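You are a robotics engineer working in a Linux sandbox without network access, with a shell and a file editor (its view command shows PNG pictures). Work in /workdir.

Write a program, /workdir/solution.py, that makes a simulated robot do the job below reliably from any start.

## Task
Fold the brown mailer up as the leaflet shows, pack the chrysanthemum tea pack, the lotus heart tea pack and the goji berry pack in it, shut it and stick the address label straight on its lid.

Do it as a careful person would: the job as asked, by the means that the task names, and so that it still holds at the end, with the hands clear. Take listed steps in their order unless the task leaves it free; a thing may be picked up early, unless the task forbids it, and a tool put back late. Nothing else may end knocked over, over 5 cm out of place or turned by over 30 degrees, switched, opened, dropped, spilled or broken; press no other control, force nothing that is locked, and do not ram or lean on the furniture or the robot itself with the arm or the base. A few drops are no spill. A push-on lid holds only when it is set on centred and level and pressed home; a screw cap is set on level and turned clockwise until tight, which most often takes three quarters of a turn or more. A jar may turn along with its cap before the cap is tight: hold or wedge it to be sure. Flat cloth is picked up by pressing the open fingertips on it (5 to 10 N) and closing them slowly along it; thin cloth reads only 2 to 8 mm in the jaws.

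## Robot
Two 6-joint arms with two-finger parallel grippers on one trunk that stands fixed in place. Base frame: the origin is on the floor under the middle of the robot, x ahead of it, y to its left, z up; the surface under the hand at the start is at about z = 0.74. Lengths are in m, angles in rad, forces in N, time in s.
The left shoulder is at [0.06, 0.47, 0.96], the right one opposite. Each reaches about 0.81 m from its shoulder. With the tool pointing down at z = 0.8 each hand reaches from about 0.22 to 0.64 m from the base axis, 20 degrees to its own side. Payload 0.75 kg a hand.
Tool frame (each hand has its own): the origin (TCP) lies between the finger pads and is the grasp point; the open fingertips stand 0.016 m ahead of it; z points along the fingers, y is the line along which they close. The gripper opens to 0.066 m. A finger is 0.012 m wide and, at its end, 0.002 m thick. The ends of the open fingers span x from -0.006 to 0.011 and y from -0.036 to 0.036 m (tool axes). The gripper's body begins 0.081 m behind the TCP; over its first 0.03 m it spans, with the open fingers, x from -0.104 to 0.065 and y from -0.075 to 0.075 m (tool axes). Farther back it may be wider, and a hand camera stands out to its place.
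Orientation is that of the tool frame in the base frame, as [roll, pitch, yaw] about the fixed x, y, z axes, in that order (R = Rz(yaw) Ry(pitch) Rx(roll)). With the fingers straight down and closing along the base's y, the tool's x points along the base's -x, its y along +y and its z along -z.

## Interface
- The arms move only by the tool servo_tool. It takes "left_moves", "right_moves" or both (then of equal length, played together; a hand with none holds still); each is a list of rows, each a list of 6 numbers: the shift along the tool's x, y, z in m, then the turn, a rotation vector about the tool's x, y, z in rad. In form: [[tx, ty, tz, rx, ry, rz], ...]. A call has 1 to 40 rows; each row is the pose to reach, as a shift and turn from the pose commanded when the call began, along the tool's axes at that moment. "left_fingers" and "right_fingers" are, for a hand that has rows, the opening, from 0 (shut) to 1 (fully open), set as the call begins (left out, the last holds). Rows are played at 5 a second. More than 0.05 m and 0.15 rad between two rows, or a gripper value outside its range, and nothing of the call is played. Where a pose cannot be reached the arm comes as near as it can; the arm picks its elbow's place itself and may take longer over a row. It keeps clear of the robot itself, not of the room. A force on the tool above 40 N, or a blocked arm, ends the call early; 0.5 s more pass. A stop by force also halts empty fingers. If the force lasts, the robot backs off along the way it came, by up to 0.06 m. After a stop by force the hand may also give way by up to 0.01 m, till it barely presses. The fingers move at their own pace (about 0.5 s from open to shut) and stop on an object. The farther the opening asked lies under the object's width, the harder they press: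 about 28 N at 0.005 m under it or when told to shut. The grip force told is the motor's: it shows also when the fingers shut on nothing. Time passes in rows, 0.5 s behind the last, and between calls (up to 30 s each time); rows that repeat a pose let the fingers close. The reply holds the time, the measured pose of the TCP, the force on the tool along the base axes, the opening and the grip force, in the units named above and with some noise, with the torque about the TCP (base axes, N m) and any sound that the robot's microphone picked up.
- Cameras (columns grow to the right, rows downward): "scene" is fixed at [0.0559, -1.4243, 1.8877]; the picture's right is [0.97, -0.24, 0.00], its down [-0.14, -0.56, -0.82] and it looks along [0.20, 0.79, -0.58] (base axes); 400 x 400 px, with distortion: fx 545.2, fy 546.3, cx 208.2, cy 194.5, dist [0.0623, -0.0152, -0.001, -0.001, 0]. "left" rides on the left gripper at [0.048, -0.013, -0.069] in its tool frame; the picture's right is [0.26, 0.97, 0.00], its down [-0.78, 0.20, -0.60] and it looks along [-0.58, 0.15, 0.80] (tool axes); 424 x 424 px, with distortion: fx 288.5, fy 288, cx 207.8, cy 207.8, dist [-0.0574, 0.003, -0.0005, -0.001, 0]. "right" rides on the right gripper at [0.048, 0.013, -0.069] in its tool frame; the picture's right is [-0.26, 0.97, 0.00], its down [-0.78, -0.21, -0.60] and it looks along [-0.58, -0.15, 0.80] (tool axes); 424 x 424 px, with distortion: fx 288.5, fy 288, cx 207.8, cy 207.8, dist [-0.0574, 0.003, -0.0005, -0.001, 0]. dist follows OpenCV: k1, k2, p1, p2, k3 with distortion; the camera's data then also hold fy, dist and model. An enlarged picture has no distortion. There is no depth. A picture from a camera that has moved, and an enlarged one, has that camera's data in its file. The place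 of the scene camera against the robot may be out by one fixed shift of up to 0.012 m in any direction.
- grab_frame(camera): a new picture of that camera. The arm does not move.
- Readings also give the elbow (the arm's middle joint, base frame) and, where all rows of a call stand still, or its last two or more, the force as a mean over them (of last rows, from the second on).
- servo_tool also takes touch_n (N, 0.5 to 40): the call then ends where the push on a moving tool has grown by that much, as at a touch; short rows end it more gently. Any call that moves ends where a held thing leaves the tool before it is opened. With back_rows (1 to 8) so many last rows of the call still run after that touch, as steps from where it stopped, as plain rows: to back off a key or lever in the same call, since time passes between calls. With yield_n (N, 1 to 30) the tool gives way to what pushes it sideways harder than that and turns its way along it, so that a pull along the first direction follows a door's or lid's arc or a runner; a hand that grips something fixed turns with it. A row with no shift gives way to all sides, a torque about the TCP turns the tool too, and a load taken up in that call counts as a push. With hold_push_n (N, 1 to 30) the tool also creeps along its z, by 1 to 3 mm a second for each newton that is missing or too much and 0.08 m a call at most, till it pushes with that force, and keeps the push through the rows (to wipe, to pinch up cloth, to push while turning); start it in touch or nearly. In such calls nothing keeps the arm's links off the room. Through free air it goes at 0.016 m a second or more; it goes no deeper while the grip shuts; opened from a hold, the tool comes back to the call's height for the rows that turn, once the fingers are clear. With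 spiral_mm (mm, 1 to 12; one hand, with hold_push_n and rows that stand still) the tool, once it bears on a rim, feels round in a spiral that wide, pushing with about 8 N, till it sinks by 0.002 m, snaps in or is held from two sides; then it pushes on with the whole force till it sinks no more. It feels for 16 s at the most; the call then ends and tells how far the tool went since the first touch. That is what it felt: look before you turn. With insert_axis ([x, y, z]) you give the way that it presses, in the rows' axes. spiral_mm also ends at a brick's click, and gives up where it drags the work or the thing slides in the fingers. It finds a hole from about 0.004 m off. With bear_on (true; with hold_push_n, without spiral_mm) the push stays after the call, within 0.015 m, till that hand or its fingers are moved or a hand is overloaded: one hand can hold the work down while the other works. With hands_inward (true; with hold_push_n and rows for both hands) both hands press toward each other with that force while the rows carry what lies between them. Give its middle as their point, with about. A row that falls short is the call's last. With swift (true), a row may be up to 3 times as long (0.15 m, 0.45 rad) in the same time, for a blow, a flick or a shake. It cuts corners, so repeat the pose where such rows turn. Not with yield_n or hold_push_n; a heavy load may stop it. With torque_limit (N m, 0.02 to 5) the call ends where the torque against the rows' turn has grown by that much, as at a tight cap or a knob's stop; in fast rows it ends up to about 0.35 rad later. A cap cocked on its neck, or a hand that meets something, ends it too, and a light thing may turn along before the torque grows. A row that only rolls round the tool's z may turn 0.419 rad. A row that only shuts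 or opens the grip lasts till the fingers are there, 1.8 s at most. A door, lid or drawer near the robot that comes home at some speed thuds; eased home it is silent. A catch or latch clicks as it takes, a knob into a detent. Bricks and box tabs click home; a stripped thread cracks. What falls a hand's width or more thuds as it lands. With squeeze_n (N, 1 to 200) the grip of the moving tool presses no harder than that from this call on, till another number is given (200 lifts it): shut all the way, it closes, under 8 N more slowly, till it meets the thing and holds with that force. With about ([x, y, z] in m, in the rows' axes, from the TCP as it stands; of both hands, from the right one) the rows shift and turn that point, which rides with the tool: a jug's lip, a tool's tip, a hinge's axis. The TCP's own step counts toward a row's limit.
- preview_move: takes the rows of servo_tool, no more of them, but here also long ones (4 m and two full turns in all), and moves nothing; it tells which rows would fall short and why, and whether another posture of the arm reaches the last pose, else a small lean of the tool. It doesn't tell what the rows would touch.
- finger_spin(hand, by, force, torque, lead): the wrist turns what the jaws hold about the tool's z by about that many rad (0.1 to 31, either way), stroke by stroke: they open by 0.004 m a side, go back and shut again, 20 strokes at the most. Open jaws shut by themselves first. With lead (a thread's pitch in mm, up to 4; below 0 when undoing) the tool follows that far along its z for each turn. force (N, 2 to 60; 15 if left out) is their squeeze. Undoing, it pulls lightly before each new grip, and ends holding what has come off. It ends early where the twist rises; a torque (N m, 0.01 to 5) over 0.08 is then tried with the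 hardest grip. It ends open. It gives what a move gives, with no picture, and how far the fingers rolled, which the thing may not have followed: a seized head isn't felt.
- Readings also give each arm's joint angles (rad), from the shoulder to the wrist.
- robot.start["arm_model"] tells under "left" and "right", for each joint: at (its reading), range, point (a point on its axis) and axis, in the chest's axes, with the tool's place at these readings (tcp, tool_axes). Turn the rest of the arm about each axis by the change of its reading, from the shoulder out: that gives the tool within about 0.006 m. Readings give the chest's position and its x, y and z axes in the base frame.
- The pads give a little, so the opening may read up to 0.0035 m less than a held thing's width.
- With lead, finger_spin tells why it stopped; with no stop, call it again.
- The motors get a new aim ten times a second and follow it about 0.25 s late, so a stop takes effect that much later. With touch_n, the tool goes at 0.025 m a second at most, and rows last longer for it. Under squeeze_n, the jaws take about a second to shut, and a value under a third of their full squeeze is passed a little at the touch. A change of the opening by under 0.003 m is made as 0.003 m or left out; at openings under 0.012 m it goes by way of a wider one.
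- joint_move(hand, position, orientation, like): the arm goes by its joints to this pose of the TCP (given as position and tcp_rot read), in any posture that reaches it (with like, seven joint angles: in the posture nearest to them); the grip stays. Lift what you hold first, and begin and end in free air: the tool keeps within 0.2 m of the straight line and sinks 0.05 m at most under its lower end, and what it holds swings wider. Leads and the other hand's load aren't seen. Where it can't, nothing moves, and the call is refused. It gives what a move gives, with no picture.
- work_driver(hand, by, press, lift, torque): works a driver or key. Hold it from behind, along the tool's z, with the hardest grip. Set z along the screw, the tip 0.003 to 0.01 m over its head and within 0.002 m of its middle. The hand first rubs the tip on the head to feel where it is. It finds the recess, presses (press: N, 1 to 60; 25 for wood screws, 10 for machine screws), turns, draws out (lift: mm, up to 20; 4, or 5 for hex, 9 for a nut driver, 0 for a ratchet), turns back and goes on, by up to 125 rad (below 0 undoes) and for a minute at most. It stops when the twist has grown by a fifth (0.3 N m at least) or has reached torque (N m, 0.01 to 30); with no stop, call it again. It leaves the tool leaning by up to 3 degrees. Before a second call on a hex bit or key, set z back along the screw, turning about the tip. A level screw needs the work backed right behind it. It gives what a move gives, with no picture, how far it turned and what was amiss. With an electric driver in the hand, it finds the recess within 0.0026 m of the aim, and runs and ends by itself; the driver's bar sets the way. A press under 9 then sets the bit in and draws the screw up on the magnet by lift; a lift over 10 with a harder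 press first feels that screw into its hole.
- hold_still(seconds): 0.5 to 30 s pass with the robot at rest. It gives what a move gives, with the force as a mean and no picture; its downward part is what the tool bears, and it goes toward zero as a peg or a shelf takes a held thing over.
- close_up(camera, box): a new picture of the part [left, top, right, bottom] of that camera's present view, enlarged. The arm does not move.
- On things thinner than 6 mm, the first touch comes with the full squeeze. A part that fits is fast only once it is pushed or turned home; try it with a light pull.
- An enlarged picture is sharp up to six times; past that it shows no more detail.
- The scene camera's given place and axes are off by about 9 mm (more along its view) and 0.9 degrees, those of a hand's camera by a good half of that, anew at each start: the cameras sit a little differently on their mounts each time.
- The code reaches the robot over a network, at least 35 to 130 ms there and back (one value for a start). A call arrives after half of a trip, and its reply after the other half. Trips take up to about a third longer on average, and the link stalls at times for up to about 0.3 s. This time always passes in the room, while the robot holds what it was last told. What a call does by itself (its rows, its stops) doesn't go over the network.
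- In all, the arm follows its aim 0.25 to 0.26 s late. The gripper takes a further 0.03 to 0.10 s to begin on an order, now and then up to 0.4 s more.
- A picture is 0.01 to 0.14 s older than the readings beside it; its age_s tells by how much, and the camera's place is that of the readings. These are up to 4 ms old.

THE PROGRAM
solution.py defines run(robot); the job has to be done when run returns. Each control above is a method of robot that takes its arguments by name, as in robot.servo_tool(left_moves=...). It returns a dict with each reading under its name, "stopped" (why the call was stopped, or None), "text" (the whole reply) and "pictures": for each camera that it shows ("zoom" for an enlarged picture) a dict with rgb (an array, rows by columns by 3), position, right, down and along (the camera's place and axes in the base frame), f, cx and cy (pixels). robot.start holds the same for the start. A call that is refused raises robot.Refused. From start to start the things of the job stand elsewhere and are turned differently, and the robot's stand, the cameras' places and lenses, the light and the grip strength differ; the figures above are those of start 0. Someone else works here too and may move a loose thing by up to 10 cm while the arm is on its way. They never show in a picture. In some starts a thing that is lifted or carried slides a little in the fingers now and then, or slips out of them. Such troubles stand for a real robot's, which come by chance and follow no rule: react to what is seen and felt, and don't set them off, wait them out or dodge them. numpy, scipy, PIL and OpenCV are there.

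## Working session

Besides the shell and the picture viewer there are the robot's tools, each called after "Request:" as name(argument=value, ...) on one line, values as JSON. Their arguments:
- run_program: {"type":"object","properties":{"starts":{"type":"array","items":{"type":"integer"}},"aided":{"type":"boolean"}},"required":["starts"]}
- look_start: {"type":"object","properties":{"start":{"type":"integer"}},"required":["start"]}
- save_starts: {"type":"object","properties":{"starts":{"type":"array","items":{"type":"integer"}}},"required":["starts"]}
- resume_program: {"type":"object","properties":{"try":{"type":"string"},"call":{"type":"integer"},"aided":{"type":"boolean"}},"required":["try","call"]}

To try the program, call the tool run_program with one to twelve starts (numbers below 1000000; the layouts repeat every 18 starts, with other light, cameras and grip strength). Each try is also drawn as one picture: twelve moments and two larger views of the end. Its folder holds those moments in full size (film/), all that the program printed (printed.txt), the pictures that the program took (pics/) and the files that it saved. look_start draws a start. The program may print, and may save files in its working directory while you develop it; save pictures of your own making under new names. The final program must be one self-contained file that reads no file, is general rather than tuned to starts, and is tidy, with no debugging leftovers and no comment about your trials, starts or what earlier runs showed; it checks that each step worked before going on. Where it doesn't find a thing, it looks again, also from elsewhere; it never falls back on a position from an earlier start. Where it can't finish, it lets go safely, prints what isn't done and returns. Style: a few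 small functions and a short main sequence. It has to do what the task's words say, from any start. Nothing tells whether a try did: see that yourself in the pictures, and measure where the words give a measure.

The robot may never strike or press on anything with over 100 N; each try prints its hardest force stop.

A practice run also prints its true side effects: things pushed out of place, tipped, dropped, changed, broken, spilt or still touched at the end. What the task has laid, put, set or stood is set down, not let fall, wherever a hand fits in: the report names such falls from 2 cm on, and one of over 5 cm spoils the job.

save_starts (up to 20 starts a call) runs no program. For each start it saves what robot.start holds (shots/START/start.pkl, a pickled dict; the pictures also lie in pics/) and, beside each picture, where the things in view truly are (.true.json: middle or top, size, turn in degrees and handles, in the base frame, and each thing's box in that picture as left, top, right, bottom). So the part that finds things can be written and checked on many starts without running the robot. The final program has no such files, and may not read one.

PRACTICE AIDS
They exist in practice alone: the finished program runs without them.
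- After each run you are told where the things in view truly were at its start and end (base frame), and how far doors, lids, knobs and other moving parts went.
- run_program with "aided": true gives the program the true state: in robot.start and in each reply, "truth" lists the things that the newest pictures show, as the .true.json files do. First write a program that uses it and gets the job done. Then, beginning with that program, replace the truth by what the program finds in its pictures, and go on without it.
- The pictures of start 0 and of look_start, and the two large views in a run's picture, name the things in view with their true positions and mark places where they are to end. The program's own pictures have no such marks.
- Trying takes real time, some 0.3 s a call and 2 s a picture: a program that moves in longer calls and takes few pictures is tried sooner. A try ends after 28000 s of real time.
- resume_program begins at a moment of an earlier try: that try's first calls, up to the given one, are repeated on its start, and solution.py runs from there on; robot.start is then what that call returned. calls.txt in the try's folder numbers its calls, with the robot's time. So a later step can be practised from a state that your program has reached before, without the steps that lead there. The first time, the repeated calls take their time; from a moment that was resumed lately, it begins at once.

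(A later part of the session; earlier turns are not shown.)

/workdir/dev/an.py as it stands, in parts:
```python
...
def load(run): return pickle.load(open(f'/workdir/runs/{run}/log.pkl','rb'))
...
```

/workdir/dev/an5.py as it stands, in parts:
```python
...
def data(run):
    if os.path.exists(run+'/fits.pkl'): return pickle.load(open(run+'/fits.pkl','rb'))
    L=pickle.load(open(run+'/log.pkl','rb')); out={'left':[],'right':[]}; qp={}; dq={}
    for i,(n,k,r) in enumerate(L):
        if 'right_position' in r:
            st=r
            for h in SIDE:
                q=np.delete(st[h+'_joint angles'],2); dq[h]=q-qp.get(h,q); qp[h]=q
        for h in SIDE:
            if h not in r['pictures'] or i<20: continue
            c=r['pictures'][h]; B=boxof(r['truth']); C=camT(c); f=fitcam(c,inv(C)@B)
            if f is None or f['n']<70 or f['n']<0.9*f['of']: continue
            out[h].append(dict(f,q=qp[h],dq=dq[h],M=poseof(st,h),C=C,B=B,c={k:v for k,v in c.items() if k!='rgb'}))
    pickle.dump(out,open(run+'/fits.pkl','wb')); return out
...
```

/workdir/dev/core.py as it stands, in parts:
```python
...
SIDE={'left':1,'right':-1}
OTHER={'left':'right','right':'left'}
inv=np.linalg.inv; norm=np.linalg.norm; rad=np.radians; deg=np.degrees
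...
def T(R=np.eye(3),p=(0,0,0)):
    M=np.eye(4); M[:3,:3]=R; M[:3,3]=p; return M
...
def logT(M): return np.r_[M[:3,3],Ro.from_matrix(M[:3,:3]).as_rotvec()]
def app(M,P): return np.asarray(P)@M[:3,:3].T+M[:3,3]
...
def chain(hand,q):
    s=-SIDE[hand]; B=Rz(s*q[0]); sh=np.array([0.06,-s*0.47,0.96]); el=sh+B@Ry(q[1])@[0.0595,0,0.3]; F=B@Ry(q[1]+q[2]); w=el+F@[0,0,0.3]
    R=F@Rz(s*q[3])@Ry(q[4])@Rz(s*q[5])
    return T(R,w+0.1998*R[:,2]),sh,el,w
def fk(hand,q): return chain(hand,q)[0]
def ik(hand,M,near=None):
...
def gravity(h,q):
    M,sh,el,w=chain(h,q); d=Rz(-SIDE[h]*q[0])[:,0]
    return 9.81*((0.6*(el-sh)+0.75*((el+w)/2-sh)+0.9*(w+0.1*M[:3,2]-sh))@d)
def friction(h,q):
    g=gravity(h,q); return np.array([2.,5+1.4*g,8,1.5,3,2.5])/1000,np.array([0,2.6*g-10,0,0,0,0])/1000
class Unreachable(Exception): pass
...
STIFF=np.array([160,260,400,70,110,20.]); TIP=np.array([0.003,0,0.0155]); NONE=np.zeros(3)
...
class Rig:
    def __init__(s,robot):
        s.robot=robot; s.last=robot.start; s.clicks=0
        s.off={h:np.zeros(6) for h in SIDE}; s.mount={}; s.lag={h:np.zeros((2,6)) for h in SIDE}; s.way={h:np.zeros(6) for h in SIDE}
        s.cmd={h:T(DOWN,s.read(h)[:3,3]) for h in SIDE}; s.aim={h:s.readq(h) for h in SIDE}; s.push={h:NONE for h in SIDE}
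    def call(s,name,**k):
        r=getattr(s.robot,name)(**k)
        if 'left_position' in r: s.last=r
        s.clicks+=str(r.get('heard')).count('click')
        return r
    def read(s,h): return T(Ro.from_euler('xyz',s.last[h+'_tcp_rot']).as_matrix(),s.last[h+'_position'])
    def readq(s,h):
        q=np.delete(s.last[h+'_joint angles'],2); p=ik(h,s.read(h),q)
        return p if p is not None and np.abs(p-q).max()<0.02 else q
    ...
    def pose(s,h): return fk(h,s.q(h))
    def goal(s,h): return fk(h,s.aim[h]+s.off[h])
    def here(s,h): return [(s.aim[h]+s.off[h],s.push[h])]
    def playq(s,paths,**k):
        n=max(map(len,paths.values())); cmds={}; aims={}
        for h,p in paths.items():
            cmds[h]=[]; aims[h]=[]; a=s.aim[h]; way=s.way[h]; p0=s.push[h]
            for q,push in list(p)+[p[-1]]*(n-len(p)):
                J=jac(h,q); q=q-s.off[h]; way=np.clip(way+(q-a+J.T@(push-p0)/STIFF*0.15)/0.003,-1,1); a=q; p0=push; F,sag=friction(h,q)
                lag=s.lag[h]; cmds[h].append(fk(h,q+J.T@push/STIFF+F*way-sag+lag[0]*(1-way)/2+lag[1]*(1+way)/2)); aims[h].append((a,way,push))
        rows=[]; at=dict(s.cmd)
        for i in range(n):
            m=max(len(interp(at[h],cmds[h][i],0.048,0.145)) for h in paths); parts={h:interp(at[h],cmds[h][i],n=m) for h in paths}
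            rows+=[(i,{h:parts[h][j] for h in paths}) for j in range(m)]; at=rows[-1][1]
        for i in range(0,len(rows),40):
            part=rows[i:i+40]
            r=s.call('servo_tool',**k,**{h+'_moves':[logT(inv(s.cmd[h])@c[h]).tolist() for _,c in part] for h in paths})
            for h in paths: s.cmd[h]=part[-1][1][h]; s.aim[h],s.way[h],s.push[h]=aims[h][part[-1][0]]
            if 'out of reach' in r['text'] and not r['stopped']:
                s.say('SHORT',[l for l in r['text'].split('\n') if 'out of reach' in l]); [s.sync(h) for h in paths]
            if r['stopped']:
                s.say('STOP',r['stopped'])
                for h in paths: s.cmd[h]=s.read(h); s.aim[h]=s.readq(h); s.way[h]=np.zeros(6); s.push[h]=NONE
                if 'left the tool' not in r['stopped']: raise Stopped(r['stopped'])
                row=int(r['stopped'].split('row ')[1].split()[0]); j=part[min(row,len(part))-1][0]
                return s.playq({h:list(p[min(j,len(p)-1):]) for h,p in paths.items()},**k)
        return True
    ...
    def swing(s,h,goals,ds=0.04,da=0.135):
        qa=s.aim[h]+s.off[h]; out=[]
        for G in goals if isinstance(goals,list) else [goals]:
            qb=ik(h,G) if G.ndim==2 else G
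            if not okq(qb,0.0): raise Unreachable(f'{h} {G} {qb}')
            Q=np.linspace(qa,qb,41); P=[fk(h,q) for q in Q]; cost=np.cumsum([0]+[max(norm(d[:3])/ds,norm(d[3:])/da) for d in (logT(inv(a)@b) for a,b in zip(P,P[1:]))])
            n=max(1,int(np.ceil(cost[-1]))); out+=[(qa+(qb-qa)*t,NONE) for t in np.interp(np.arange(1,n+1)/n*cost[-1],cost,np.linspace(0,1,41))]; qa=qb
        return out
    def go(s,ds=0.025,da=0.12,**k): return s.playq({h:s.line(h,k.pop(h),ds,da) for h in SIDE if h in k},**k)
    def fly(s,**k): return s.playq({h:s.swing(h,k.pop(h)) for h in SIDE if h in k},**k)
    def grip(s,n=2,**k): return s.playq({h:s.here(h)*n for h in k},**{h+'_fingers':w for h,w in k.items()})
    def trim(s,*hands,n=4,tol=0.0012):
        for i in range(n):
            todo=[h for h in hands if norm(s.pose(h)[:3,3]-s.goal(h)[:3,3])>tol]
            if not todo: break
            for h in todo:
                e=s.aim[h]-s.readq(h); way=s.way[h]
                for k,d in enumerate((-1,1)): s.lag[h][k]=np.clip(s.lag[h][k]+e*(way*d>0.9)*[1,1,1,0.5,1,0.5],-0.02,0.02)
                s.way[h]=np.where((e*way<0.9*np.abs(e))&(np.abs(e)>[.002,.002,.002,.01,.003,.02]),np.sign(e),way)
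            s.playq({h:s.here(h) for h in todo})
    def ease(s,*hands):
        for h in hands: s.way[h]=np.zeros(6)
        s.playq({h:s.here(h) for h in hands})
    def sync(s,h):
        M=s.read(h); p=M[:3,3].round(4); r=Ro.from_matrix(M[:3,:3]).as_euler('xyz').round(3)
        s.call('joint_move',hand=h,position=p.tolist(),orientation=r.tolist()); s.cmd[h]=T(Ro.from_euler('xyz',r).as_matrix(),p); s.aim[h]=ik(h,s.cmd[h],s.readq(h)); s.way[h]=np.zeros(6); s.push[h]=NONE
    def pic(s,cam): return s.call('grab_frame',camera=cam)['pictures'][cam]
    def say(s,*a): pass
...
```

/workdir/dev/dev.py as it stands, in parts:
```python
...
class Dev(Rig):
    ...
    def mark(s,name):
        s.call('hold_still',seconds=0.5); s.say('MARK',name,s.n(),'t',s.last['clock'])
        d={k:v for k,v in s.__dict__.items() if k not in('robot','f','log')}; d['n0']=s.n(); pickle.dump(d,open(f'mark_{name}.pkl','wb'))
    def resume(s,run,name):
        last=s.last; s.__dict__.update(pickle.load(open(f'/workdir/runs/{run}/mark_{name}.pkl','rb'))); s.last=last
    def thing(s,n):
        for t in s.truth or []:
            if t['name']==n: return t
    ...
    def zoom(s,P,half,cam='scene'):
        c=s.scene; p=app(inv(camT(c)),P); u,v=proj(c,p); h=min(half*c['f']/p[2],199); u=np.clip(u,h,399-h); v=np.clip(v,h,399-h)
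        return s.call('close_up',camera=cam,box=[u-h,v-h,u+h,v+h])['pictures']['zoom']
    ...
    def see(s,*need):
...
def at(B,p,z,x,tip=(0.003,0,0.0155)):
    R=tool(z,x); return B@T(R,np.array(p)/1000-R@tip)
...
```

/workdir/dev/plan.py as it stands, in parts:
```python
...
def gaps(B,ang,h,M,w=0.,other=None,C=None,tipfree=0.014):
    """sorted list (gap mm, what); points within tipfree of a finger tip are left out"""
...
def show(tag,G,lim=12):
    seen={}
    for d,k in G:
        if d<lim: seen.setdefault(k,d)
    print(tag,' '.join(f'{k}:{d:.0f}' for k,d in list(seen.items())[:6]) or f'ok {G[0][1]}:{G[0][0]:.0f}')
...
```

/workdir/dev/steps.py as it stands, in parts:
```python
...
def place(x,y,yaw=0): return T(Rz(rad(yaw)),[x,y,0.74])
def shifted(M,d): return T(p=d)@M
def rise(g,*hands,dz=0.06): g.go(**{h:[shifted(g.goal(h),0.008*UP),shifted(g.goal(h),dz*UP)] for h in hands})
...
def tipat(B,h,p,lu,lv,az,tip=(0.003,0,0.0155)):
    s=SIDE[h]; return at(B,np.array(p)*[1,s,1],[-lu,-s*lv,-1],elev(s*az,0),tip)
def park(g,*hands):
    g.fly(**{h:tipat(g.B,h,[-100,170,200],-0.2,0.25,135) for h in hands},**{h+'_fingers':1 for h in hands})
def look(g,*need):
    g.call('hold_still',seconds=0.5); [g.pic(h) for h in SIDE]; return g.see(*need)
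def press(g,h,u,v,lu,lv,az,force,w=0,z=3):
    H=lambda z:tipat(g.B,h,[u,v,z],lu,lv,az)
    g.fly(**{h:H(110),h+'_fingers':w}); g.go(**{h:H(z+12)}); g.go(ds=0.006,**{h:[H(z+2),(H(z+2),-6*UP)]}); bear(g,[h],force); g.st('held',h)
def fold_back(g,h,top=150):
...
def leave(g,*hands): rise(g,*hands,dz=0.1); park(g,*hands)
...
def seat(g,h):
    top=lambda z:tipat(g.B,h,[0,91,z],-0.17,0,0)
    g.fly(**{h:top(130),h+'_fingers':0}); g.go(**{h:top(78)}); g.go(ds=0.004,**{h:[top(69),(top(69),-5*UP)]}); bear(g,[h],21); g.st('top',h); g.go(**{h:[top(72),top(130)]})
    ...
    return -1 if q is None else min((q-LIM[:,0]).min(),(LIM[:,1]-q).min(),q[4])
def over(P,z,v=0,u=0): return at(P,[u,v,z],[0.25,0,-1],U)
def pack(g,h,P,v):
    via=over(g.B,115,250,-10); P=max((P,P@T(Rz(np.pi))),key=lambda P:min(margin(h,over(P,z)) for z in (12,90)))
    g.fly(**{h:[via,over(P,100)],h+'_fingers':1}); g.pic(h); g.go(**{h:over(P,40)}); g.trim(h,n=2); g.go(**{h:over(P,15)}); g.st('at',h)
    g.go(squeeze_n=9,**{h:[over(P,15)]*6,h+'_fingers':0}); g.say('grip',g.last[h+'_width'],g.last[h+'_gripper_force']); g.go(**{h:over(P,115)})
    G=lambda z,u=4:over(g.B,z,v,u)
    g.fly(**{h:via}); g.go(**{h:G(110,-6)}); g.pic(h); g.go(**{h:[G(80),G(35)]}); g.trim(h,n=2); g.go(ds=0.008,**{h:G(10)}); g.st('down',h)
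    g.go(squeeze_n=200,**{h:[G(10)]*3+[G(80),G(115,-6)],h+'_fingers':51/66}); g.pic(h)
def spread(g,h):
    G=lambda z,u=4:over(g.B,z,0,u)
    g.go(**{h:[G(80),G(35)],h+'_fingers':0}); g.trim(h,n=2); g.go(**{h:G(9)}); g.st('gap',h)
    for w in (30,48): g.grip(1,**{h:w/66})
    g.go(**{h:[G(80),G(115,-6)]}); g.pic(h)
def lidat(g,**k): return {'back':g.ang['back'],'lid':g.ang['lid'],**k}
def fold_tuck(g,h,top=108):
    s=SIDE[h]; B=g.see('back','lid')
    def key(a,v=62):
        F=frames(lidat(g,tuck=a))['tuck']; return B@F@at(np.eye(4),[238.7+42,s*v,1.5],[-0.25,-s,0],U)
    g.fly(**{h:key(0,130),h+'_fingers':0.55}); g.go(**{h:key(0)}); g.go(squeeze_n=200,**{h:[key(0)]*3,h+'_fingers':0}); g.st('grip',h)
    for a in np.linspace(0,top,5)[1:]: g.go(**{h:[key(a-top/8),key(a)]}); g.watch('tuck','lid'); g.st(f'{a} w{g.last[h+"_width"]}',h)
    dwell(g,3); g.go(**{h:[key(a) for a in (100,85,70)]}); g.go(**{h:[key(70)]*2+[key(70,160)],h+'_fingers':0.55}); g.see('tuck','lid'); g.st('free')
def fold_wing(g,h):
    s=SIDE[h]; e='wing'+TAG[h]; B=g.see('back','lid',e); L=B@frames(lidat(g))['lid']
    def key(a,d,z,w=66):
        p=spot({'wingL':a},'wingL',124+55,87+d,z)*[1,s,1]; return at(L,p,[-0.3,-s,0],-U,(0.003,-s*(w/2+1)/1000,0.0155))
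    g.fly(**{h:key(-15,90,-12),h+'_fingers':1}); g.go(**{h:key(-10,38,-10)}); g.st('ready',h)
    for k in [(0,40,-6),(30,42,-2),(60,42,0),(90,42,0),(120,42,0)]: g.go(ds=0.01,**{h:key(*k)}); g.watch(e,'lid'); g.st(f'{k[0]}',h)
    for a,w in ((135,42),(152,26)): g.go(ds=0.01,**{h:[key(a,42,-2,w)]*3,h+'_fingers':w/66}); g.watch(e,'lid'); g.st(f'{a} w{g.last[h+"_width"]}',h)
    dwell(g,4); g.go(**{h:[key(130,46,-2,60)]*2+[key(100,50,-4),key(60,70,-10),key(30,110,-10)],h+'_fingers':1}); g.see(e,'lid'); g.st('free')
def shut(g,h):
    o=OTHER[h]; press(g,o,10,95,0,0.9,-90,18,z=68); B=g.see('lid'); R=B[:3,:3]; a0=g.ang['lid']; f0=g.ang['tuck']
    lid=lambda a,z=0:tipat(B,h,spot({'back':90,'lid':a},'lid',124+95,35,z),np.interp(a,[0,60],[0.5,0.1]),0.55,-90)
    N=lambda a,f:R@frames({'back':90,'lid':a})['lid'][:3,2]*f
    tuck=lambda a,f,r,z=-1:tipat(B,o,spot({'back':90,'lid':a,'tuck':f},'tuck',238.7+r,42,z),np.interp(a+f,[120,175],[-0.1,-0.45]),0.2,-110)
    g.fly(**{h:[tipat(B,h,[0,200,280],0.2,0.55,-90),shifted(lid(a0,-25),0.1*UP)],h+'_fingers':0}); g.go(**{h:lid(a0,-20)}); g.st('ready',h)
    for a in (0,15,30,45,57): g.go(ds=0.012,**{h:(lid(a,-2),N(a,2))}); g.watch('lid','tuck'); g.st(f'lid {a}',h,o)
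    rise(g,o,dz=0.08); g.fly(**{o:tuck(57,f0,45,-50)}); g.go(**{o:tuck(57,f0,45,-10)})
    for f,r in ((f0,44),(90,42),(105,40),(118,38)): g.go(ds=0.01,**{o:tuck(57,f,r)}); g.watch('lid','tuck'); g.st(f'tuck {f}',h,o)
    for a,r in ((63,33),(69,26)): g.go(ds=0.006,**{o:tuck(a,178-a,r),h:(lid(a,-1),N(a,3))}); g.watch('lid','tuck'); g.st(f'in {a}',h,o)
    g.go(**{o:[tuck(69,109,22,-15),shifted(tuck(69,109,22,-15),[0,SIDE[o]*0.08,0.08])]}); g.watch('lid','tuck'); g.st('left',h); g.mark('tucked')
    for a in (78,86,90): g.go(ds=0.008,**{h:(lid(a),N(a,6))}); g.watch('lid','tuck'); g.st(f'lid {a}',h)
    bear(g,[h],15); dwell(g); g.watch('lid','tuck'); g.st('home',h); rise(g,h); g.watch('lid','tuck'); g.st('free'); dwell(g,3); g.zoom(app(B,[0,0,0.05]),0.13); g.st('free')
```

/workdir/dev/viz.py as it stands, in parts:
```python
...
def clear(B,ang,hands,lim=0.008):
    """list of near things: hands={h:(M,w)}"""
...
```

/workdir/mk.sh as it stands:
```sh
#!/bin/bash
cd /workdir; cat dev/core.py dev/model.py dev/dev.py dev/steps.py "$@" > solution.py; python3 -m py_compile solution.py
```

```bash
cd /workdir; cat > dev/fr2.py <<'E'
import sys,glob; sys.path.insert(0,'/workdir/dev')
from core import *
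np.set_printoptions(precision=1,suppress=True,linewidth=200)
def grav(h,q):
    def U(q):
        M,sh,el,w=chain(h,q); return 9.81*np.array([(0.6*el+0.75*(el+w)/2+0.9*(w+0.1*M[:3,2]))[2]])
    return np.array([(U(q+1e-5*d)-U(q))[0]/1e-5 for d in np.eye(6)])
for d in sorted(glob.glob('runs/*'))[-3:]:
    D=np.load(d+'/D.npy')
    for s,h in ((1,'left'),(-1,'right')):
        E=D[D[:,0]==s]; G=np.array([grav(h,q) for q in E[::2,1:7]]); w=E[::2,7:13]; e=E[:,19:25]*1000; F=(e[::2]-e[1::2])/2*w; S=(e[::2]+e[1::2])/2
        print(d[-6:],h[0],'F',F.mean(0),F.std(0),'S',S.mean(0),S.std(0),'creep',((E[:,13:19]-E[:,19:25])*E[:,7:13]).mean(0)*1000)
        o=''
        for j in (1,2,4):
            A=np.c_[np.ones(len(G)),G[:,j]]; x=np.linalg.lstsq(A,S[:,j],rcond=None)[0]; B=np.abs(A); y=np.linalg.lstsq(B,F[:,j],rcond=None)[0]
            o+=f' j{j} g{G[:,j].mean():.1f} S{x}±{(S[:,j]-A@x).std():.1f} F{y}±{(F[:,j]-B@y).std():.1f}'
        print('   ',o)
E
python3 dev/fr2.py
```

```text
start3 l F [ 2.1 14.2  6.7  2.   3.4  1.7] [1.9 3.6 2.1 1.3 2.4 1.9] S [ -0.7 -15.2  -7.7   1.9   1.2  -0.1] [2.9 4.  4.  2.1 2.7 4. ] creep [1.6 1.9 2.8 1.4 1.5 1.8]
     j1 g-4.8 S[-7.1  1.7]±3.1 F[5.7 1.8]±2.4 j2 g-3.6 S[14.2  6.1]±3.9 F[-3.6  2.9]±2.1 j4 g-0.0 S[1.3 9.8]±2.3 F[ 1.9 13.6]±2.2
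start3 r F [ 2.  13.8  6.1  2.   2.1  2.3] [1.9 2.5 3.6 1.8 2.2 2.8] S [  0.4 -15.7  -5.    2.8  -1.4  -0.7] [2.9 4.4 2.8 2.7 2.5 3.4] creep [1.5 1.1 3.1 1.7 2.  1.8]
     j1 g-4.8 S[-5.4  2.1]±3.0 F[10.1  0.8]±2.2 j2 g-3.6 S[7.7 3.6]±2.8 F[-18.6   6.9]±3.5 j4 g-0.0 S[-1.3  2.2]±2.5 F[1.  9.1]±2.1
start4 l F [ 2.  14.9  5.   2.2  3.4  1.6] [2.3 3.5 2.9 1.7 2.4 3.3] S [ -0.7 -16.3  -4.7   2.3  -0.4  -1.6] [2.  5.1 3.1 2.8 3.3 3. ] creep [1.5 1.8 2.3 1.3 1.5 1. ]
     j1 g-4.8 S[-1.6  3.1]±2.0 F[6.6 1.7]±2.2 j2 g-3.6 S[-26.2  -6. ]±2.9 F[-10.6   4.4]±2.9 j4 g-0.0 S[-0.3  4.8]±3.3 F[2.3 9.5]±2.2
start4 r F [ 2.5 15.   6.6  3.3  3.3  2.5] [1.7 3.1 2.4 1.8 2.6 2.1] S [  0.4 -16.2  -5.5   2.5  -0.2  -0.9] [1.8 3.9 2.  2.7 2.3 2.2] creep [1.  1.4 2.8 0.8 1.1 1.1]
     j1 g-4.8 S[-5.7  2.2]±2.1 F[6.7 1.7]±1.6 j2 g-3.6 S[-1.6  1.1]±2.0 F[12.3 -1.6]±2.4 j4 g-0.0 S[-0.1  9.5]±1.9 F[ 3.8 -4.4]±2.6
start5 l F [ 3.1 14.7  5.5  2.2  3.6  3.1] [2.1 2.6 2.4 1.8 2.3 2.9] S [ -0.7 -15.9  -5.6   2.3  -0.7  -0.6] [2.4 4.1 2.4 2.4 2.2 2.8] creep [1.3 1.4 2.9 1.7 1.6 0.9]
     j1 g-4.8 S[-4.   2.5]±1.6 F[8.3 1.3]±1.7 j2 g-3.6 S[-26.2  -5.8]±2.3 F[20.4 -4.2]±2.4 j4 g-0.0 S[-0.6  6.3]±2.0 F[ 2.3 10.7]±2.1
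start5 r F [ 1.7 14.3  5.7  2.1  2.9  1.8] [1.8 3.4 2.  1.9 1.8 3. ] S [ -0.4 -16.2  -5.    2.   -0.5  -0.4] [2.3 4.4 1.6 2.6 2.3 3. ] creep [1.4 1.2 2.7 1.7 1.7 1.2]
     j1 g-4.8 S[-3.5  2.6]±1.7 F[4.7 2. ]±1.5 j2 g-3.6 S[3.8 2.5]±1.6 F[32.4 -7.4]±1.7 j4 g-0.0 S[-0.5  3.7]±2.2 F[ 3.3 -3.4]±1.8
```

```bash
cd /workdir; cat > dev/lq.py <<'E'
import sys,pickle; sys.path.insert(0,'/workdir/dev')
from core import *
np.set_printoptions(precision=0,suppress=True,linewidth=200)
L=pickle.load(open(sys.argv[1]+'/log.pkl','rb')); h=sys.argv[2]; n0=int(sys.argv[3]); a,b=int(sys.argv[4]),int(sys.argv[5]); old=None
for i in range(a-n0,b-n0+1):
    n,k,r=L[i]; nx=L[i+1][2]
    if n!='servo_tool' or h+'_moves' not in k: continue
    p=ik(h,r['pose'][h]); g=ik(h,nx['goal'][h],p); q=np.delete(r['state'][h+'_joint angles'],2); c=ik(h,nx['cmd'][h],q)
    rd=ik(h,T(Ro.from_euler('xyz',r['state'][h+'_tcp_rot']).as_matrix(),r['state'][h+'_position']),q)
    print(i+n0,'move',(g-old)*1000 if old is not None else '','aim-read',(g-p)*1000,'cmd-read',(c-rd)*1000,'g',round(gravity(h,q),1),r['state'][h+'_ft_force']); old=g
E
python3 dev/lq.py runs/055_start3 left 405 583 596;  python3 dev/lq.py runs/055_start3 right 405 529 546
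```

```text
584 move  aim-read [  6.  -9.  15.   8. -11.  -1.] cmd-read [ 4.  1.  3.  1. -7.  0.] g 9.4 [-8.5, 6.9, -3.4]
585 move [   7.   -9.  351.   16. -278. -200.] aim-read [ 5. -1.  3.  6. -4. 18.] cmd-read [ 2.  9.  0. -2. -1. 10.] g 9.3 [2.5, -1.2, 1.7]
586 move [ 27. -55. 100.   7. -52.  -7.] aim-read [ -1.  20.   5.   4. -13.  15.] cmd-read [  4. -31.   4.  -1.  -6.   7.] g 9.1 [8.3, -7.0, 0.5]
588 move [  56. -106.  183.  -29. -156.  -25.] aim-read [  3.  11.  20.  -1. -16.  14.] cmd-read [  7. -37.  19.   1. -10.   5.] g 8.6 [9.1, -6.2, 0.4]
590 move [  63.  -78.  154.  -35. -160.  -10.] aim-read [ 10.  12.  22. -10. -20.  17.] cmd-read [ 14. -33.  21. -10. -13.   9.] g 8.2 [8.1, -5.0, 1.9]
592 move [  66.  -50.  128.  -45. -164.    7.] aim-read [  8.  13.  21.  -2. -19.   7.] cmd-read [ 10. -30.  21.  -2. -13.   8.] g 7.9 [6.6, -5.2, 0.3]
594 move [  52.  -19.   84.  -49. -131.   22.] aim-read [ 14.  23.  11. -18. -15.  24.] cmd-read [ 15. -19.  11. -19.  -9.  25.] g 7.7 [6.5, -5.3, 0.8]
530 move  aim-read [-8. 21. -3. -6.  1. -4.] cmd-read [ -9.  10. -12.  -2.   1.  -3.] g 7.5 [-4.7, -1.2, 1.2]
531 move [120. -17.  49. 102. -78. -30.] aim-read [ 0. 17.  9. -3. -7. -8.] cmd-read [  4. -26.  13.   1.  -9.  -7.] g 7.5 [5.8, 0.9, -2.2]
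532 move [ -6. -19.  49.   7.   4. -32.] aim-read [-6. 15.  8. -4. -1. -3.] cmd-read [ -7. -27.  12.   0.  -1.  -2.] g 7.3 [4.7, 1.4, -3.4]
534 move [ 18. -38. 104.  42.  -8. -72.] aim-read [-0. 18. 13. -1. -2. -9.] cmd-read [  4. -23.  17.   3.  -4.  -8.] g 7.0 [6.0, 0.5, -3.0]
536 move [ 53. -17.  54.  61. -25. -42.] aim-read [ 10.  16.  13.   2.  -6. -12.] cmd-read [ 14. -24.  17.   6.  -8. -10.] g 6.8 [6.5, -2.9, -2.4]
538 move [ 59.   3.  -1.  53. -30.  -6.] aim-read [ 9. 20.  8. -1. -1. -1.] cmd-read [13. -7.  9.  3. -3. -0.] g 6.9 [4.7, -2.9, -0.4]
540 move [ 49.  20. -50.  29. -31.  28.] aim-read [-1. 22. -5. -4. -1. 13.] cmd-read [  3.  12. -14.  -0.  -3.  13.] g 7.1 [-3.8, -3.5, 2.3]
542 move [ 26.  -4.  15.  28. -11. -15.] aim-read [ 1. 19.  4.  6. -5. -8.] cmd-read [  5. -11.   9.  10.  -7.  -7.] g 7.1 [5.0, -0.1, -0.9]
544 move [ 18.   8. -19.  11. -12.  10.] aim-read [ 1. 25. -2.  6. -3. -2.] cmd-read [  6.  14. -11.  10.  -5.  -3.] g 7.1 [-2.6, -5.2, 2.4]
```

```bash
cd /workdir; python3 - <<'E'
import pickle,numpy as np
L=pickle.load(open('runs/056_start3/log.pkl','rb'))
s=L[0][2]
print(s['left_position'],s['left_tcp_rot'],s['right_position'],s['right_tcp_rot'])
for n,k,r in L[1:3]:
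    print(n,k); print(r['text'][:260].replace('\n',' | ')); print(r['left_position'],r['left_tcp_rot'],r['right_position'],r['right_tcp_rot'])
print([l for l in L[3][2]['text'].split('\n') if not l.startswith(('left_','right_'))], L[3][2].keys())
import sys; sys.path.insert(0,'dev')
from core import *
for st in (3,4,5):
  D=np.load(f'runs/056_start{st}/D.npy')
  for s,h in ((1,'left'),(-1,'right')):
    E=D[D[:,0]==s]; S=(E[::2,19:25]+E[1::2,19:25])/2; d=np.array([logT(inv(fk(h,q))@fk(h,q-e)) for q,e in zip(E[::2,1:7],S)]); w=np.array([np.r_[fk(h,q)[:3,:3]@x[:3],fk(h,q)[:3,:3]@x[3:]] for q,x in zip(E[::2,1:7],d)])*1000
    print(st,h,w.mean(0).round(1),w.std(0).round(1))
E
```

```text
[0.3434, 0.2391, 1.0469] [3.133, -0.011, 3.142] [0.277, -0.0854, 1.0627] [-3.13, -0.007, -3.14]
joint_move {'hand': 'left', 'position': [0.3434, 0.2391, 1.0469], 'orientation': [3.133, -0.011, -3.141]}
clock: 0.8 | left_position: [0.344, 0.2394, 1.0464] | left_tcp_rot: [3.129, -0.01, -3.141] | left_ft_force: [-0.1, 0.2, 1.3] | left_moment: [0.0, -0.03, 0.01] | left_width: 0.066 | left_gripper_force: 0.0 | left_joint angles: [0.684, 0.031, 0.0, 1.58, -0.002, 1.546, 0.684] | 
[0.344, 0.2394, 1.0464] [3.129, -0.01, -3.141] [0.2768, -0.0855, 1.0628] [-3.127, -0.009, -3.14]
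joint_move {'hand': 'right', 'position': [0.2768, -0.0855, 1.0628], 'orientation': [-3.127, -0.009, -3.14]}
clock: 1.5 | left_position: [0.3439, 0.2395, 1.0461] | left_tcp_rot: [3.129, -0.01, -3.141] | left_ft_force: [-0.3, 0.2, 2.0] | left_moment: [0.0, -0.04, -0.01] | left_width: 0.066 | left_gripper_force: 0.1 | left_joint angles: [0.684, 0.031, 0.0, 1.58, -0.002, 1.546, 0.684
[0.3439, 0.2395, 1.0461] [3.129, -0.01, -3.141] [0.2766, -0.085, 1.0608] [-3.126, -0.012, -3.14]
['clock: 4.5', "left joints allow a turn about the tool's z of: [2.618, -3.491]", "right joints allow a turn about the tool's z of: [3.491, -2.618]", 'chest position: [0.0001, 0.0, 0.9599]', 'chest axes: [[1.0, 0.0, 0.0], [0.0, 1.0, 0.0], [0.0, 0.0, 1.0]]'] dict_keys(['stopped', 'text', 'clock', 'left_position', 'left_tcp_rot', 'left_ft_force', 'left_moment', 'left_width', 'left_gripper_force', 'left_joint angles', 'left_elbow', 'right_position', 'right_tcp_rot', 'right_ft_force', 'right_moment', 'right_width', 'right_gripper_force', 'right_joint angles', 'right_elbow', "left joints allow a turn about the tool's z of", "right joints allow a turn about the tool's z of", 'chest position', 'chest axes', 'truth', 'pictures', 'state', 'pose', 'goal', 'cmd'])
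3 left [-1.6  0.8 -8.  11.3 18.3 -0.8] [1.1 1.1 2.8 4.7 3.3 1.5]
3 right [ -1.3  -1.1  -7.4 -11.7  18.7   0.5] [1.2 0.7 2.6 5.3 3.7 1.6]
4 left [-1.2  0.7 -7.6 11.4 18.6  0. ] [0.9 0.7 2.7 5.1 3.8 1.2]
4 right [ -1.1  -1.1  -7.8 -11.9  18.7  -0.2] [0.8 0.6 2.6 5.2 3.4 1.3]
5 left [-1.5  0.8 -7.7 11.6 18.5 -1. ] [0.7 0.8 2.4 5.7 3.4 1. ]
5 right [ -1.2  -0.8  -7.6 -11.   18.6   1.2] [1.  0.5 2.6 4.7 3.8 1.7]
```

```bash
cd /workdir; python3 - <<'E'
s=open('dev/core.py').read()
s=s.replace("return np.array([2.,5+1.4*g,8,1.5,3,2.5])/1000,np.array([0,2.6*g-10,0,0,0,0])/1000","return np.array([2.5,7+1.6*g,7,2.5,3.5,2.5])/1000,np.array([0,4.5+2.4*g,5.5,-2.3,0,0])/1000")
s=s.replace("s.lag={h:np.zeros((2,6)) for h in SIDE}","s.bias={h:np.zeros(6) for h in SIDE}")
s=s.replace("lag=s.lag[h]; cmds[h].append(fk(h,q+J.T@push/STIFF+F*way-sag+lag[0]*(1-way)/2+lag[1]*(1+way)/2))","cmds[h].append(fk(h,q+J.T@push/STIFF+F*way-sag+s.bias[h]))")
s=s.replace("for h in paths: s.cmd[h]=s.read(h); s.aim[h]=s.readq(h); s.way[h]=np.zeros(6); s.push[h]=NONE\n","for h in paths: s.sync(h)\n")
s=s.replace("    def fly(s,**k): return s.playq({h:s.swing(h,k.pop(h)) for h in SIDE if h in k},**k)\n","""    def fly(s,**k):
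        paths={h:s.swing(h,k.pop(h)) for h in SIDE if h in k}; s.playq(paths,**k)
        for h,p in paths.items(): s.learn(h,0.3*(np.abs(p[-1][0]-p[max(-3,-len(p))][0])>0.01))
    def learn(s,h,gain): s.bias[h]=np.clip(s.bias[h]+gain*np.clip(s.aim[h]-s.readq(h)-0.002*s.way[h],-0.01,0.01),-0.012,0.012)
""")
a=s.index("    def trim("); b=s.index("    def ease(")
s=s[:a]+"""    def trim(s,h,n=2,tol=0.002):
        for i in range(n):
            if norm(app(s.pose(h),TIP)-app(s.goal(h),TIP))<tol: break
            e=s.aim[h]-s.readq(h); s.learn(h,0.7*(s.way[h]*np.sign(e)>0.9)); s.way[h]=np.where(np.abs(e)>0.003,np.sign(e),s.way[h]); s.playq({h:s.here(h)})
"""+s[b:]
s=s.replace("s.aim[h]=ik(h,s.cmd[h],s.readq(h)); s.way[h]=np.zeros(6)","s.aim[h]=ik(h,s.cmd[h],s.readq(h))+friction(h,s.readq(h))[1]; s.way[h]=np.zeros(6)")
open('dev/core.py','w').write(s)
s=open('dev/steps.py').read()
s=s.replace("rise(g,o,dz=0.08); g.fly(**{o:tuck(57,f0,45,-50)}); g.go(**{o:tuck(57,f0,45,-10)})","g.ang['lid']=57; rise(g,o,dz=0.02); g.fly(**{o:[tipat(B,o,[-20,150,150],0,0.6,-100),tipat(B,o,[-70,110,190],-0.1,0.3,-110),tuck(57,f0,45,-40)]}); g.go(**{o:tuck(57,f0,45,-10)})")
s=s.replace("o=OTHER[h]; press(g,o,10,95,0,0.9,-90,18,z=68); B=g.see('lid'); R=B[:3,:3]; a0=g.ang['lid']; f0=g.ang['tuck']","o=OTHER[h]; B=g.see('lid'); R=B[:3,:3]; a0=g.ang['lid']; f0=56")
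s=s.replace("def fold_tuck(g,h,top=108)","def fold_tuck(g,h,top=112)")
s=s.replace("for k in [(0,40,-6),(30,42,-2),(60,42,0),(90,42,0),(120,42,0)]","for k in [(0,32,-4),(30,36,0),(60,42,2),(90,42,2),(120,42,0)]").replace("key(-10,38,-10)","key(-10,32,-12)").replace("key(-15,90,-12),h+'_fingers':1","key(-10,90,-20),h+'_fingers':1").replace("B=g.see('back','lid',e); L=","B=g.see('back','lid'); L=")
open('dev/steps.py','w').write(s)
E
cat > dev/p1.py <<'E'
from plan import *
ROOM.clear()
exec(open('/workdir/dev/steps.py').read())
A={'front':90,'back':90,'lid':0,'tuck':0,'wingL':90,'wingR':140}
for t in 'LR': A.update({'fear'+t:90,'bear'+t:90,'outer'+t:90,'top'+t:92,'inner'+t:87})
B=place(.325,-.034)
for h,ang in (('left',A),('right',{**A,'wingL':140,'wingR':90})):
  for u,v,lu,lv,az in ((-25,10,-0.1,0.2,-90),(-25,10,-0.15,0.15,-120),(-20,0,-0.2,0.2,-90),(-20,20,-0.2,0.1,-150)):
    for z in (3,110): M=tipat(B,h,[u,v,z],lu,lv,az); show(f'{h} {u,v,lu,lv,az,z} {ik(h,M)}',gaps(B,ang,h,M,0),20)
E
cd dev; python3 p1.py
```

```text
left (-25, 10, -0.1, 0.2, -90, 3) [ 1.12  0.8   1.4  -0.    0.73  2.68] fing-front:-7 moto-wingL:3 fing-base:5 d405-wingL:14 rail-lid:15 wris-wingL:18
left (-25, 10, -0.1, 0.2, -90, 110) [ 1.12  0.61  1.34 -0.    0.97  2.68] rail-tuck:15
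left (-25, 10, -0.15, 0.15, -120, 3) [ 1.14  0.81  1.36 -0.1   0.77  2.25] d405-wingL:-16 fing-front:-10 fing-base:6 rail-lid:12 cam-front:16
left (-25, 10, -0.15, 0.15, -120, 110) [ 1.14  0.63  1.3  -0.09  1.01  2.22] rail-tuck:13
left (-20, 0, -0.2, 0.2, -90, 3) [ 1.15  0.81  1.38 -0.15  0.7   2.81] fing-front:-9 fing-base:8 d405-outerL:11 moto-wingL:13 rail-front:15
left (-20, 0, -0.2, 0.2, -90, 110) [ 1.15  0.63  1.32 -0.12  0.94  2.77] rail-tuck:18
left (-20, 20, -0.2, 0.1, -150, 3) [ 1.15  0.81  1.37 -0.19  0.81  1.81] d405-wingL:-17 fing-front:-7 fing-base:8 cam-front:11 rail-outerL:17
left (-20, 20, -0.2, 0.1, -150, 110) [ 1.15  0.63  1.31 -0.16  1.04  1.76] d405-tuck:-3
right (-25, 10, -0.1, 0.2, -90, 3) [1.05 0.64 1.71 0.02 0.57 2.59] fing-front:-7 moto-wingR:3 fing-base:7 d405-wingR:14 rail-lid:15 wris-wingR:18
right (-25, 10, -0.1, 0.2, -90, 110) [1.05 0.43 1.66 0.02 0.83 2.6 ] rail-tuck:15
right (-25, 10, -0.15, 0.15, -120, 3) [ 1.08  0.65  1.69 -0.11  0.6   2.2 ] d405-wingR:-16 fing-front:-11 fing-base:6 rail-lid:12 cam-front:16
right (-25, 10, -0.15, 0.15, -120, 110) [ 1.08  0.44  1.63 -0.08  0.87  2.17] rail-tuck:12
right (-20, 0, -0.2, 0.2, -90, 3) [ 1.09  0.65  1.7  -0.16  0.53  2.77] fing-front:-9 fing-base:6 d405-outerR:11 moto-wingR:13 rail-front:15
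right (-20, 0, -0.2, 0.2, -90, 110) [ 1.09  0.44  1.65 -0.12  0.79  2.71] rail-tuck:18
right (-20, 20, -0.2, 0.1, -150, 3) [ 1.09  0.65  1.69 -0.22  0.63  1.79] d405-wingR:-17 fing-front:-6 fing-base:7 cam-front:11 rail-outerR:17
right (-20, 20, -0.2, 0.1, -150, 110) [ 1.09  0.44  1.64 -0.17  0.89  1.72] d405-tuck:-3
```

```bash
cd /workdir; cat > dev/e.py <<'E'
def main(g):
    g.resume('050_start3','sideR'); import sys; sys.path.insert(0,'/workdir/dev'); import plan; plan.ROOM.clear(); g.bias={h:np.zeros(6) for h in SIDE}; [g.sync(h) for h in SIDE]; seat(g,'right'); park(g,'right')
    for h in SIDE:
        g.see(); press(g,OTHER[h],-15,8,-0.15,0.12,-90,22); fold_wing(g,h); park(g,h); leave(g,OTHER[h])
    g.mark('wings'); g.see()
    for v,n in zip((-35,35,0),('chrysanthemum tea pack','lotus heart tea pack','goji berry pack')):
        g.fly(left=over(g.B,115,250,-10)); g.zoom(np.array([.53,.29,.75]),0.15); t=g.thing(n); g.say(t)
        pack(g,'left',g.fix@place(*t['centre'][:2],t['yaw']),v)
        if v>0: spread(g,'left')
        g.go(left=[over(g.B,120,0,-20),over(g.B,120,250,-20)])
    park(g,'left'); look(g); g.mark('packed')
    press(g,'right',10,95,0,0.9,-90,18,z=68); fold_tuck(g,'left'); g.ang['tuck']=58; g.mark('open')
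    shut(g,'left'); park(g,*SIDE); look(g); g.mark('shut')
E
python3 - <<'E'
s=open('/workdir/dev/steps.py').read()
s=s.replace("via=over(g.B,115,250,-10)","via=over(g.B,120,250,-20)").replace("g.go(**{h:G(110,-6)}); g.pic(h); g.go(**{h:[G(80),G(35)]})","g.go(**{h:G(110,-20)}); g.pic(h); g.go(**{h:[G(85,-5),G(35)]})").replace("[G(80),G(115,-6)]","[G(70),G(115,-20)]").replace("[G(80),G(35)],h+'_fingers':0","[G(80,-5),G(35)],h+'_fingers':0")
s=s.replace("H=lambda z:tipat(g.B,h,[u,v,z],lu,lv,az)\n    g.fly(**{h:H(110),h+'_fingers':w})","H=lambda z:tipat(g.B,h,[u,v,z],lu,lv,az)\n    g.fly(**{h:shifted(H(z),(110-z)/1000*np.array([-0.1,SIDE[h]*lv*(z>20),1])),h+'_fingers':w})")
open('/workdir/dev/steps.py','w').write(s)
E
cat > dev/p1.py <<'E'
from plan import *
ROOM.clear()
exec(open('/workdir/dev/steps.py').read())
A={'front':90,'back':90,'lid':0,'tuck':0,'wingL':90,'wingR':90}
for t in 'LR': A.update({'fear'+t:90,'bear'+t:90,'outer'+t:90,'top'+t:92,'inner'+t:87})
B=place(.325,-.034); h='left'
for ln in (.25,.33):
  for z,v,u in ((10,35,4),(10,-35,4),(35,35,4),(70,35,4),(85,35,-5),(110,35,-20),(110,90,-20),(110,150,-20)):
    M=at(B,[u,v,z],[ln,0,-1],U); show(f'{ln,z,v,u} {ik(h,M)[4:]}',gaps(B,A,h,M,0.05),20)
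E
cd dev; python3 p1.py
```

```text
(0.25, 10, 35, 4) [ 0.92 -1.84] fing-innerL:-1 rail-wingL:2 fing-base:10 cam-lid:10 d405-platform:11 moto-wingL:12
(0.25, 10, -35, 4) [ 1.19 -1.87] fing-topR:-1 rail-wingR:2 fing-base:6 cam-lid:10 d405-platform:11 moto-wingR:13
(0.25, 35, 35, 4) [ 0.97 -1.86] fing-wingL:-1 rail-wingL:-0 cam-lid:10 moto-wingL:12 d405-platform:16
(0.25, 70, 35, 4) [ 1.05 -1.88] fing-wingL:-4 cam-lid:10 rail-wingL:12
(0.25, 85, 35, -5) [ 1.07 -1.87] fing-wingL:4 cam-lid:18
(0.25, 110, 35, -20) [ 1.12 -1.85] fing-wingL:18
(0.25, 110, 90, -20) [ 0.99 -1.86] ok fing-wingL:27
(0.25, 110, 150, -20) [ 0.88 -1.89] fing-wingL:19
(0.33, 10, 35, 4) [ 0.89 -1.74] fing-innerL:-2 d405-platform:2 rail-wingL:9 fing-base:9 moto-wingL:12 cam-lid:15
(0.33, 10, -35, 4) [ 1.14 -1.8 ] fing-topR:-2 d405-platform:2 fing-base:6 rail-wingR:9 moto-wingR:13 cam-lid:15
(0.33, 35, 35, 4) [ 0.93 -1.77] fing-wingL:4 rail-wingL:6 d405-platform:8 moto-wingL:12 cam-lid:16
(0.33, 70, 35, 4) [ 1.01 -1.8 ] fing-wingL:-0 rail-wingL:14 cam-lid:15 d405-platform:19
(0.33, 85, 35, -5) [ 1.03 -1.79] fing-wingL:7
(0.33, 110, 35, -20) [ 1.09 -1.78] fing-wingL:19
(0.33, 110, 90, -20) [ 0.96 -1.78] ok fing-wingL:27
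(0.33, 110, 150, -20) [ 0.85 -1.79] ok fing-wingL:21
```

```bash
cd /workdir; python3 - <<'E'
s=open('/workdir/dev/steps.py').read()
s=s.replace("def over(P,z,v=0,u=0): return at(P,[u,v,z],[0.25,0,-1],U)","def over(P,z,v=0,u=0): return at(P,[u-11,v,z],[0.22,0,-1],U)").replace("G=lambda z,u=4:over(g.B,z,0,u)","G=lambda z,u=15:over(g.B,z,0,u)")
s=s.replace("120,250,-20","120,250,-10").replace("G(110,-20)","G(110,-10)").replace("G(115,-20)","G(115,-10)").replace("G(85,-5)","G(85,0)")
open('/workdir/dev/steps.py','w').write(s)
E
sed -i 's/(-35,35,0)/(-31,31,0)/; s/120,0,-20/120,0,-10/; s/120,250,-20/120,250,-10/' dev/e.py; ./mk.sh dev/e.py
```

```text
(no output)
```

Request:
resume_program(try="050_start3", call=405, aided=true)

```text
start 3: the program ran to its end; ended at 751 s after 163 calls; force stops 0; side effects: tp box right side is still touched; tp box right roll is still touched; picture: runs/057_start3/film.png
truly, at the start (base frame, m): brown mailer middle [0.328, -0.001, 0.741], turned -94.0 degrees; chrysanthemum tea pack middle [0.521, 0.203, 0.756], turned -4.0 degrees; brown mailer inside top [0.332, -0.001, 0.743], turned -94.0 degrees; lotus heart tea pack middle [0.532, 0.29, 0.756], turned -11.0 degrees; goji berry pack middle [0.543, 0.378, 0.756], turned -5.0 degrees; address label middle [0.382, -0.39, 0.815], turned -79.0 degrees; brown mailer left inner wall middle [0.34, 0.201, 0.742], turned to -0.0 degrees (shut 90.0, open 0.0); brown mailer left wall top middle [0.338, 0.165, 0.742], turned to -0.0 degrees (shut 90.0, open 0.0); brown mailer left outer wall middle [0.336, 0.13, 0.741], turned to 0.0 degrees (shut 90.0, open 0.0); brown mailer right front ear middle [0.23, -0.117, 0.741], turned to -0.0 degrees (shut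 90.0, open 0.0); brown mailer right outer wall middle [0.32, -0.132, 0.741], turned to 0.0 degrees (shut 90.0, open 0.0); brown mailer front wall middle [0.237, 0.005, 0.741], turned to 0.0 degrees (shut 90.0, open 0.0); brown mailer right wall top middle [0.318, -0.168, 0.741], turned to -0.0 degrees (shut 90.0, open 0.0); brown mailer left back ear middle [0.425, 0.114, 0.741], turned to 0.0 degrees (shut 90.0, open 0.0); brown mailer left front ear middle [0.245, 0.125, 0.741], turned to -0.0 degrees (shut 90.0, open 0.0); brown mailer right inner wall middle [0.316, -0.203, 0.741], turned to -0.0 degrees (shut 90.0, open 0.0)
truly, at the end (base frame, m): brown mailer middle [0.351, -0.197, 0.741], turned -89.0 degrees; chrysanthemum tea pack middle [0.328, -0.079, 0.764], turned 4.0 degrees; brown mailer inside top [0.355, -0.197, 0.743], turned -89.0 degrees; lotus heart tea pack middle [0.322, 0.022, 0.748], turned 177.0 degrees; goji berry pack middle [0.538, 0.314, 0.756], turned -2.0 degrees; address label middle [0.382, -0.39, 0.815], turned -79.0 degrees; brown mailer right wall top middle [0.353, -0.292, 0.806], turned to 93.6 degrees (shut 90.0, open 0.0); brown mailer right outer wall middle [0.353, -0.295, 0.774], turned to 90.4 degrees (shut 90.0, open 0.0); brown mailer right lid wing middle [0.385, -0.286, 0.864], turned to 85.9 degrees (shut 90.0, open 0.0); brown mailer right inner wall middle [0.353, -0.288, 0.774], turned to 85.8 degrees (shut 90.0, open 0.0); brown mailer right back ear middle [0.385, -0.292, 0.772], turned to 90.4 degrees (shut 90.0, open 0.0); brown mailer right front ear middle [0.32, -0.293, 0.773], turned to 90.0 degrees (shut 90.0, open 0.0); label feeder middle [0.422, -0.383, 0.777], turned -79.0 degrees; brown mailer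 left lid wing middle [0.383, -0.109, 0.864], turned to 87.2 degrees (shut 90.0, open 0.0); brown mailer lid middle [0.408, -0.197, 0.864], turned to 1.3 degrees (shut 90.0, open 0.0); brown mailer back wall middle [0.41, -0.197, 0.774], turned to 90.6 degrees (shut 90.0, open 0.0)
truly, parts that move: brown mailer left inner wall turns from 90 (shut) to 0 (open) degrees: -0 at the start, -0 to 88.3 on the way, 88.3 at the end; brown mailer left wall top turns from 90 (shut) to 0 (open) degrees: -0 at the start, -0 to 92.4 on the way, 91 at the end; brown mailer left outer wall turns from 90 (shut) to 0 (open) degrees: 0 at the start, 0 to 89.7 on the way, 89.6 at the end; brown mailer right front ear turns from 90 (shut) to 0 (open) degrees: -0 at the start, -0 to 90 on the way, 90 at the end; brown mailer right outer wall turns from 90 (shut) to 0 (open) degrees: 0 at the start, 0 to 90.4 on the way, 90.4 at the end; brown mailer front wall turns from 90 (shut) to 0 (open) degrees: 0 at the start, 0 to 89.7 on the way, 89.7 at the end; brown mailer right wall top turns from 90 (shut) to 0 (open) degrees: -0 at the start, -0 to 94.9 on the way, 93.6 at the end; brown mailer left back ear turns from 90 (shut) to 0 (open) degrees: 0 at the start, 0 to 89.5 on the way, 89.5 at the end
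```

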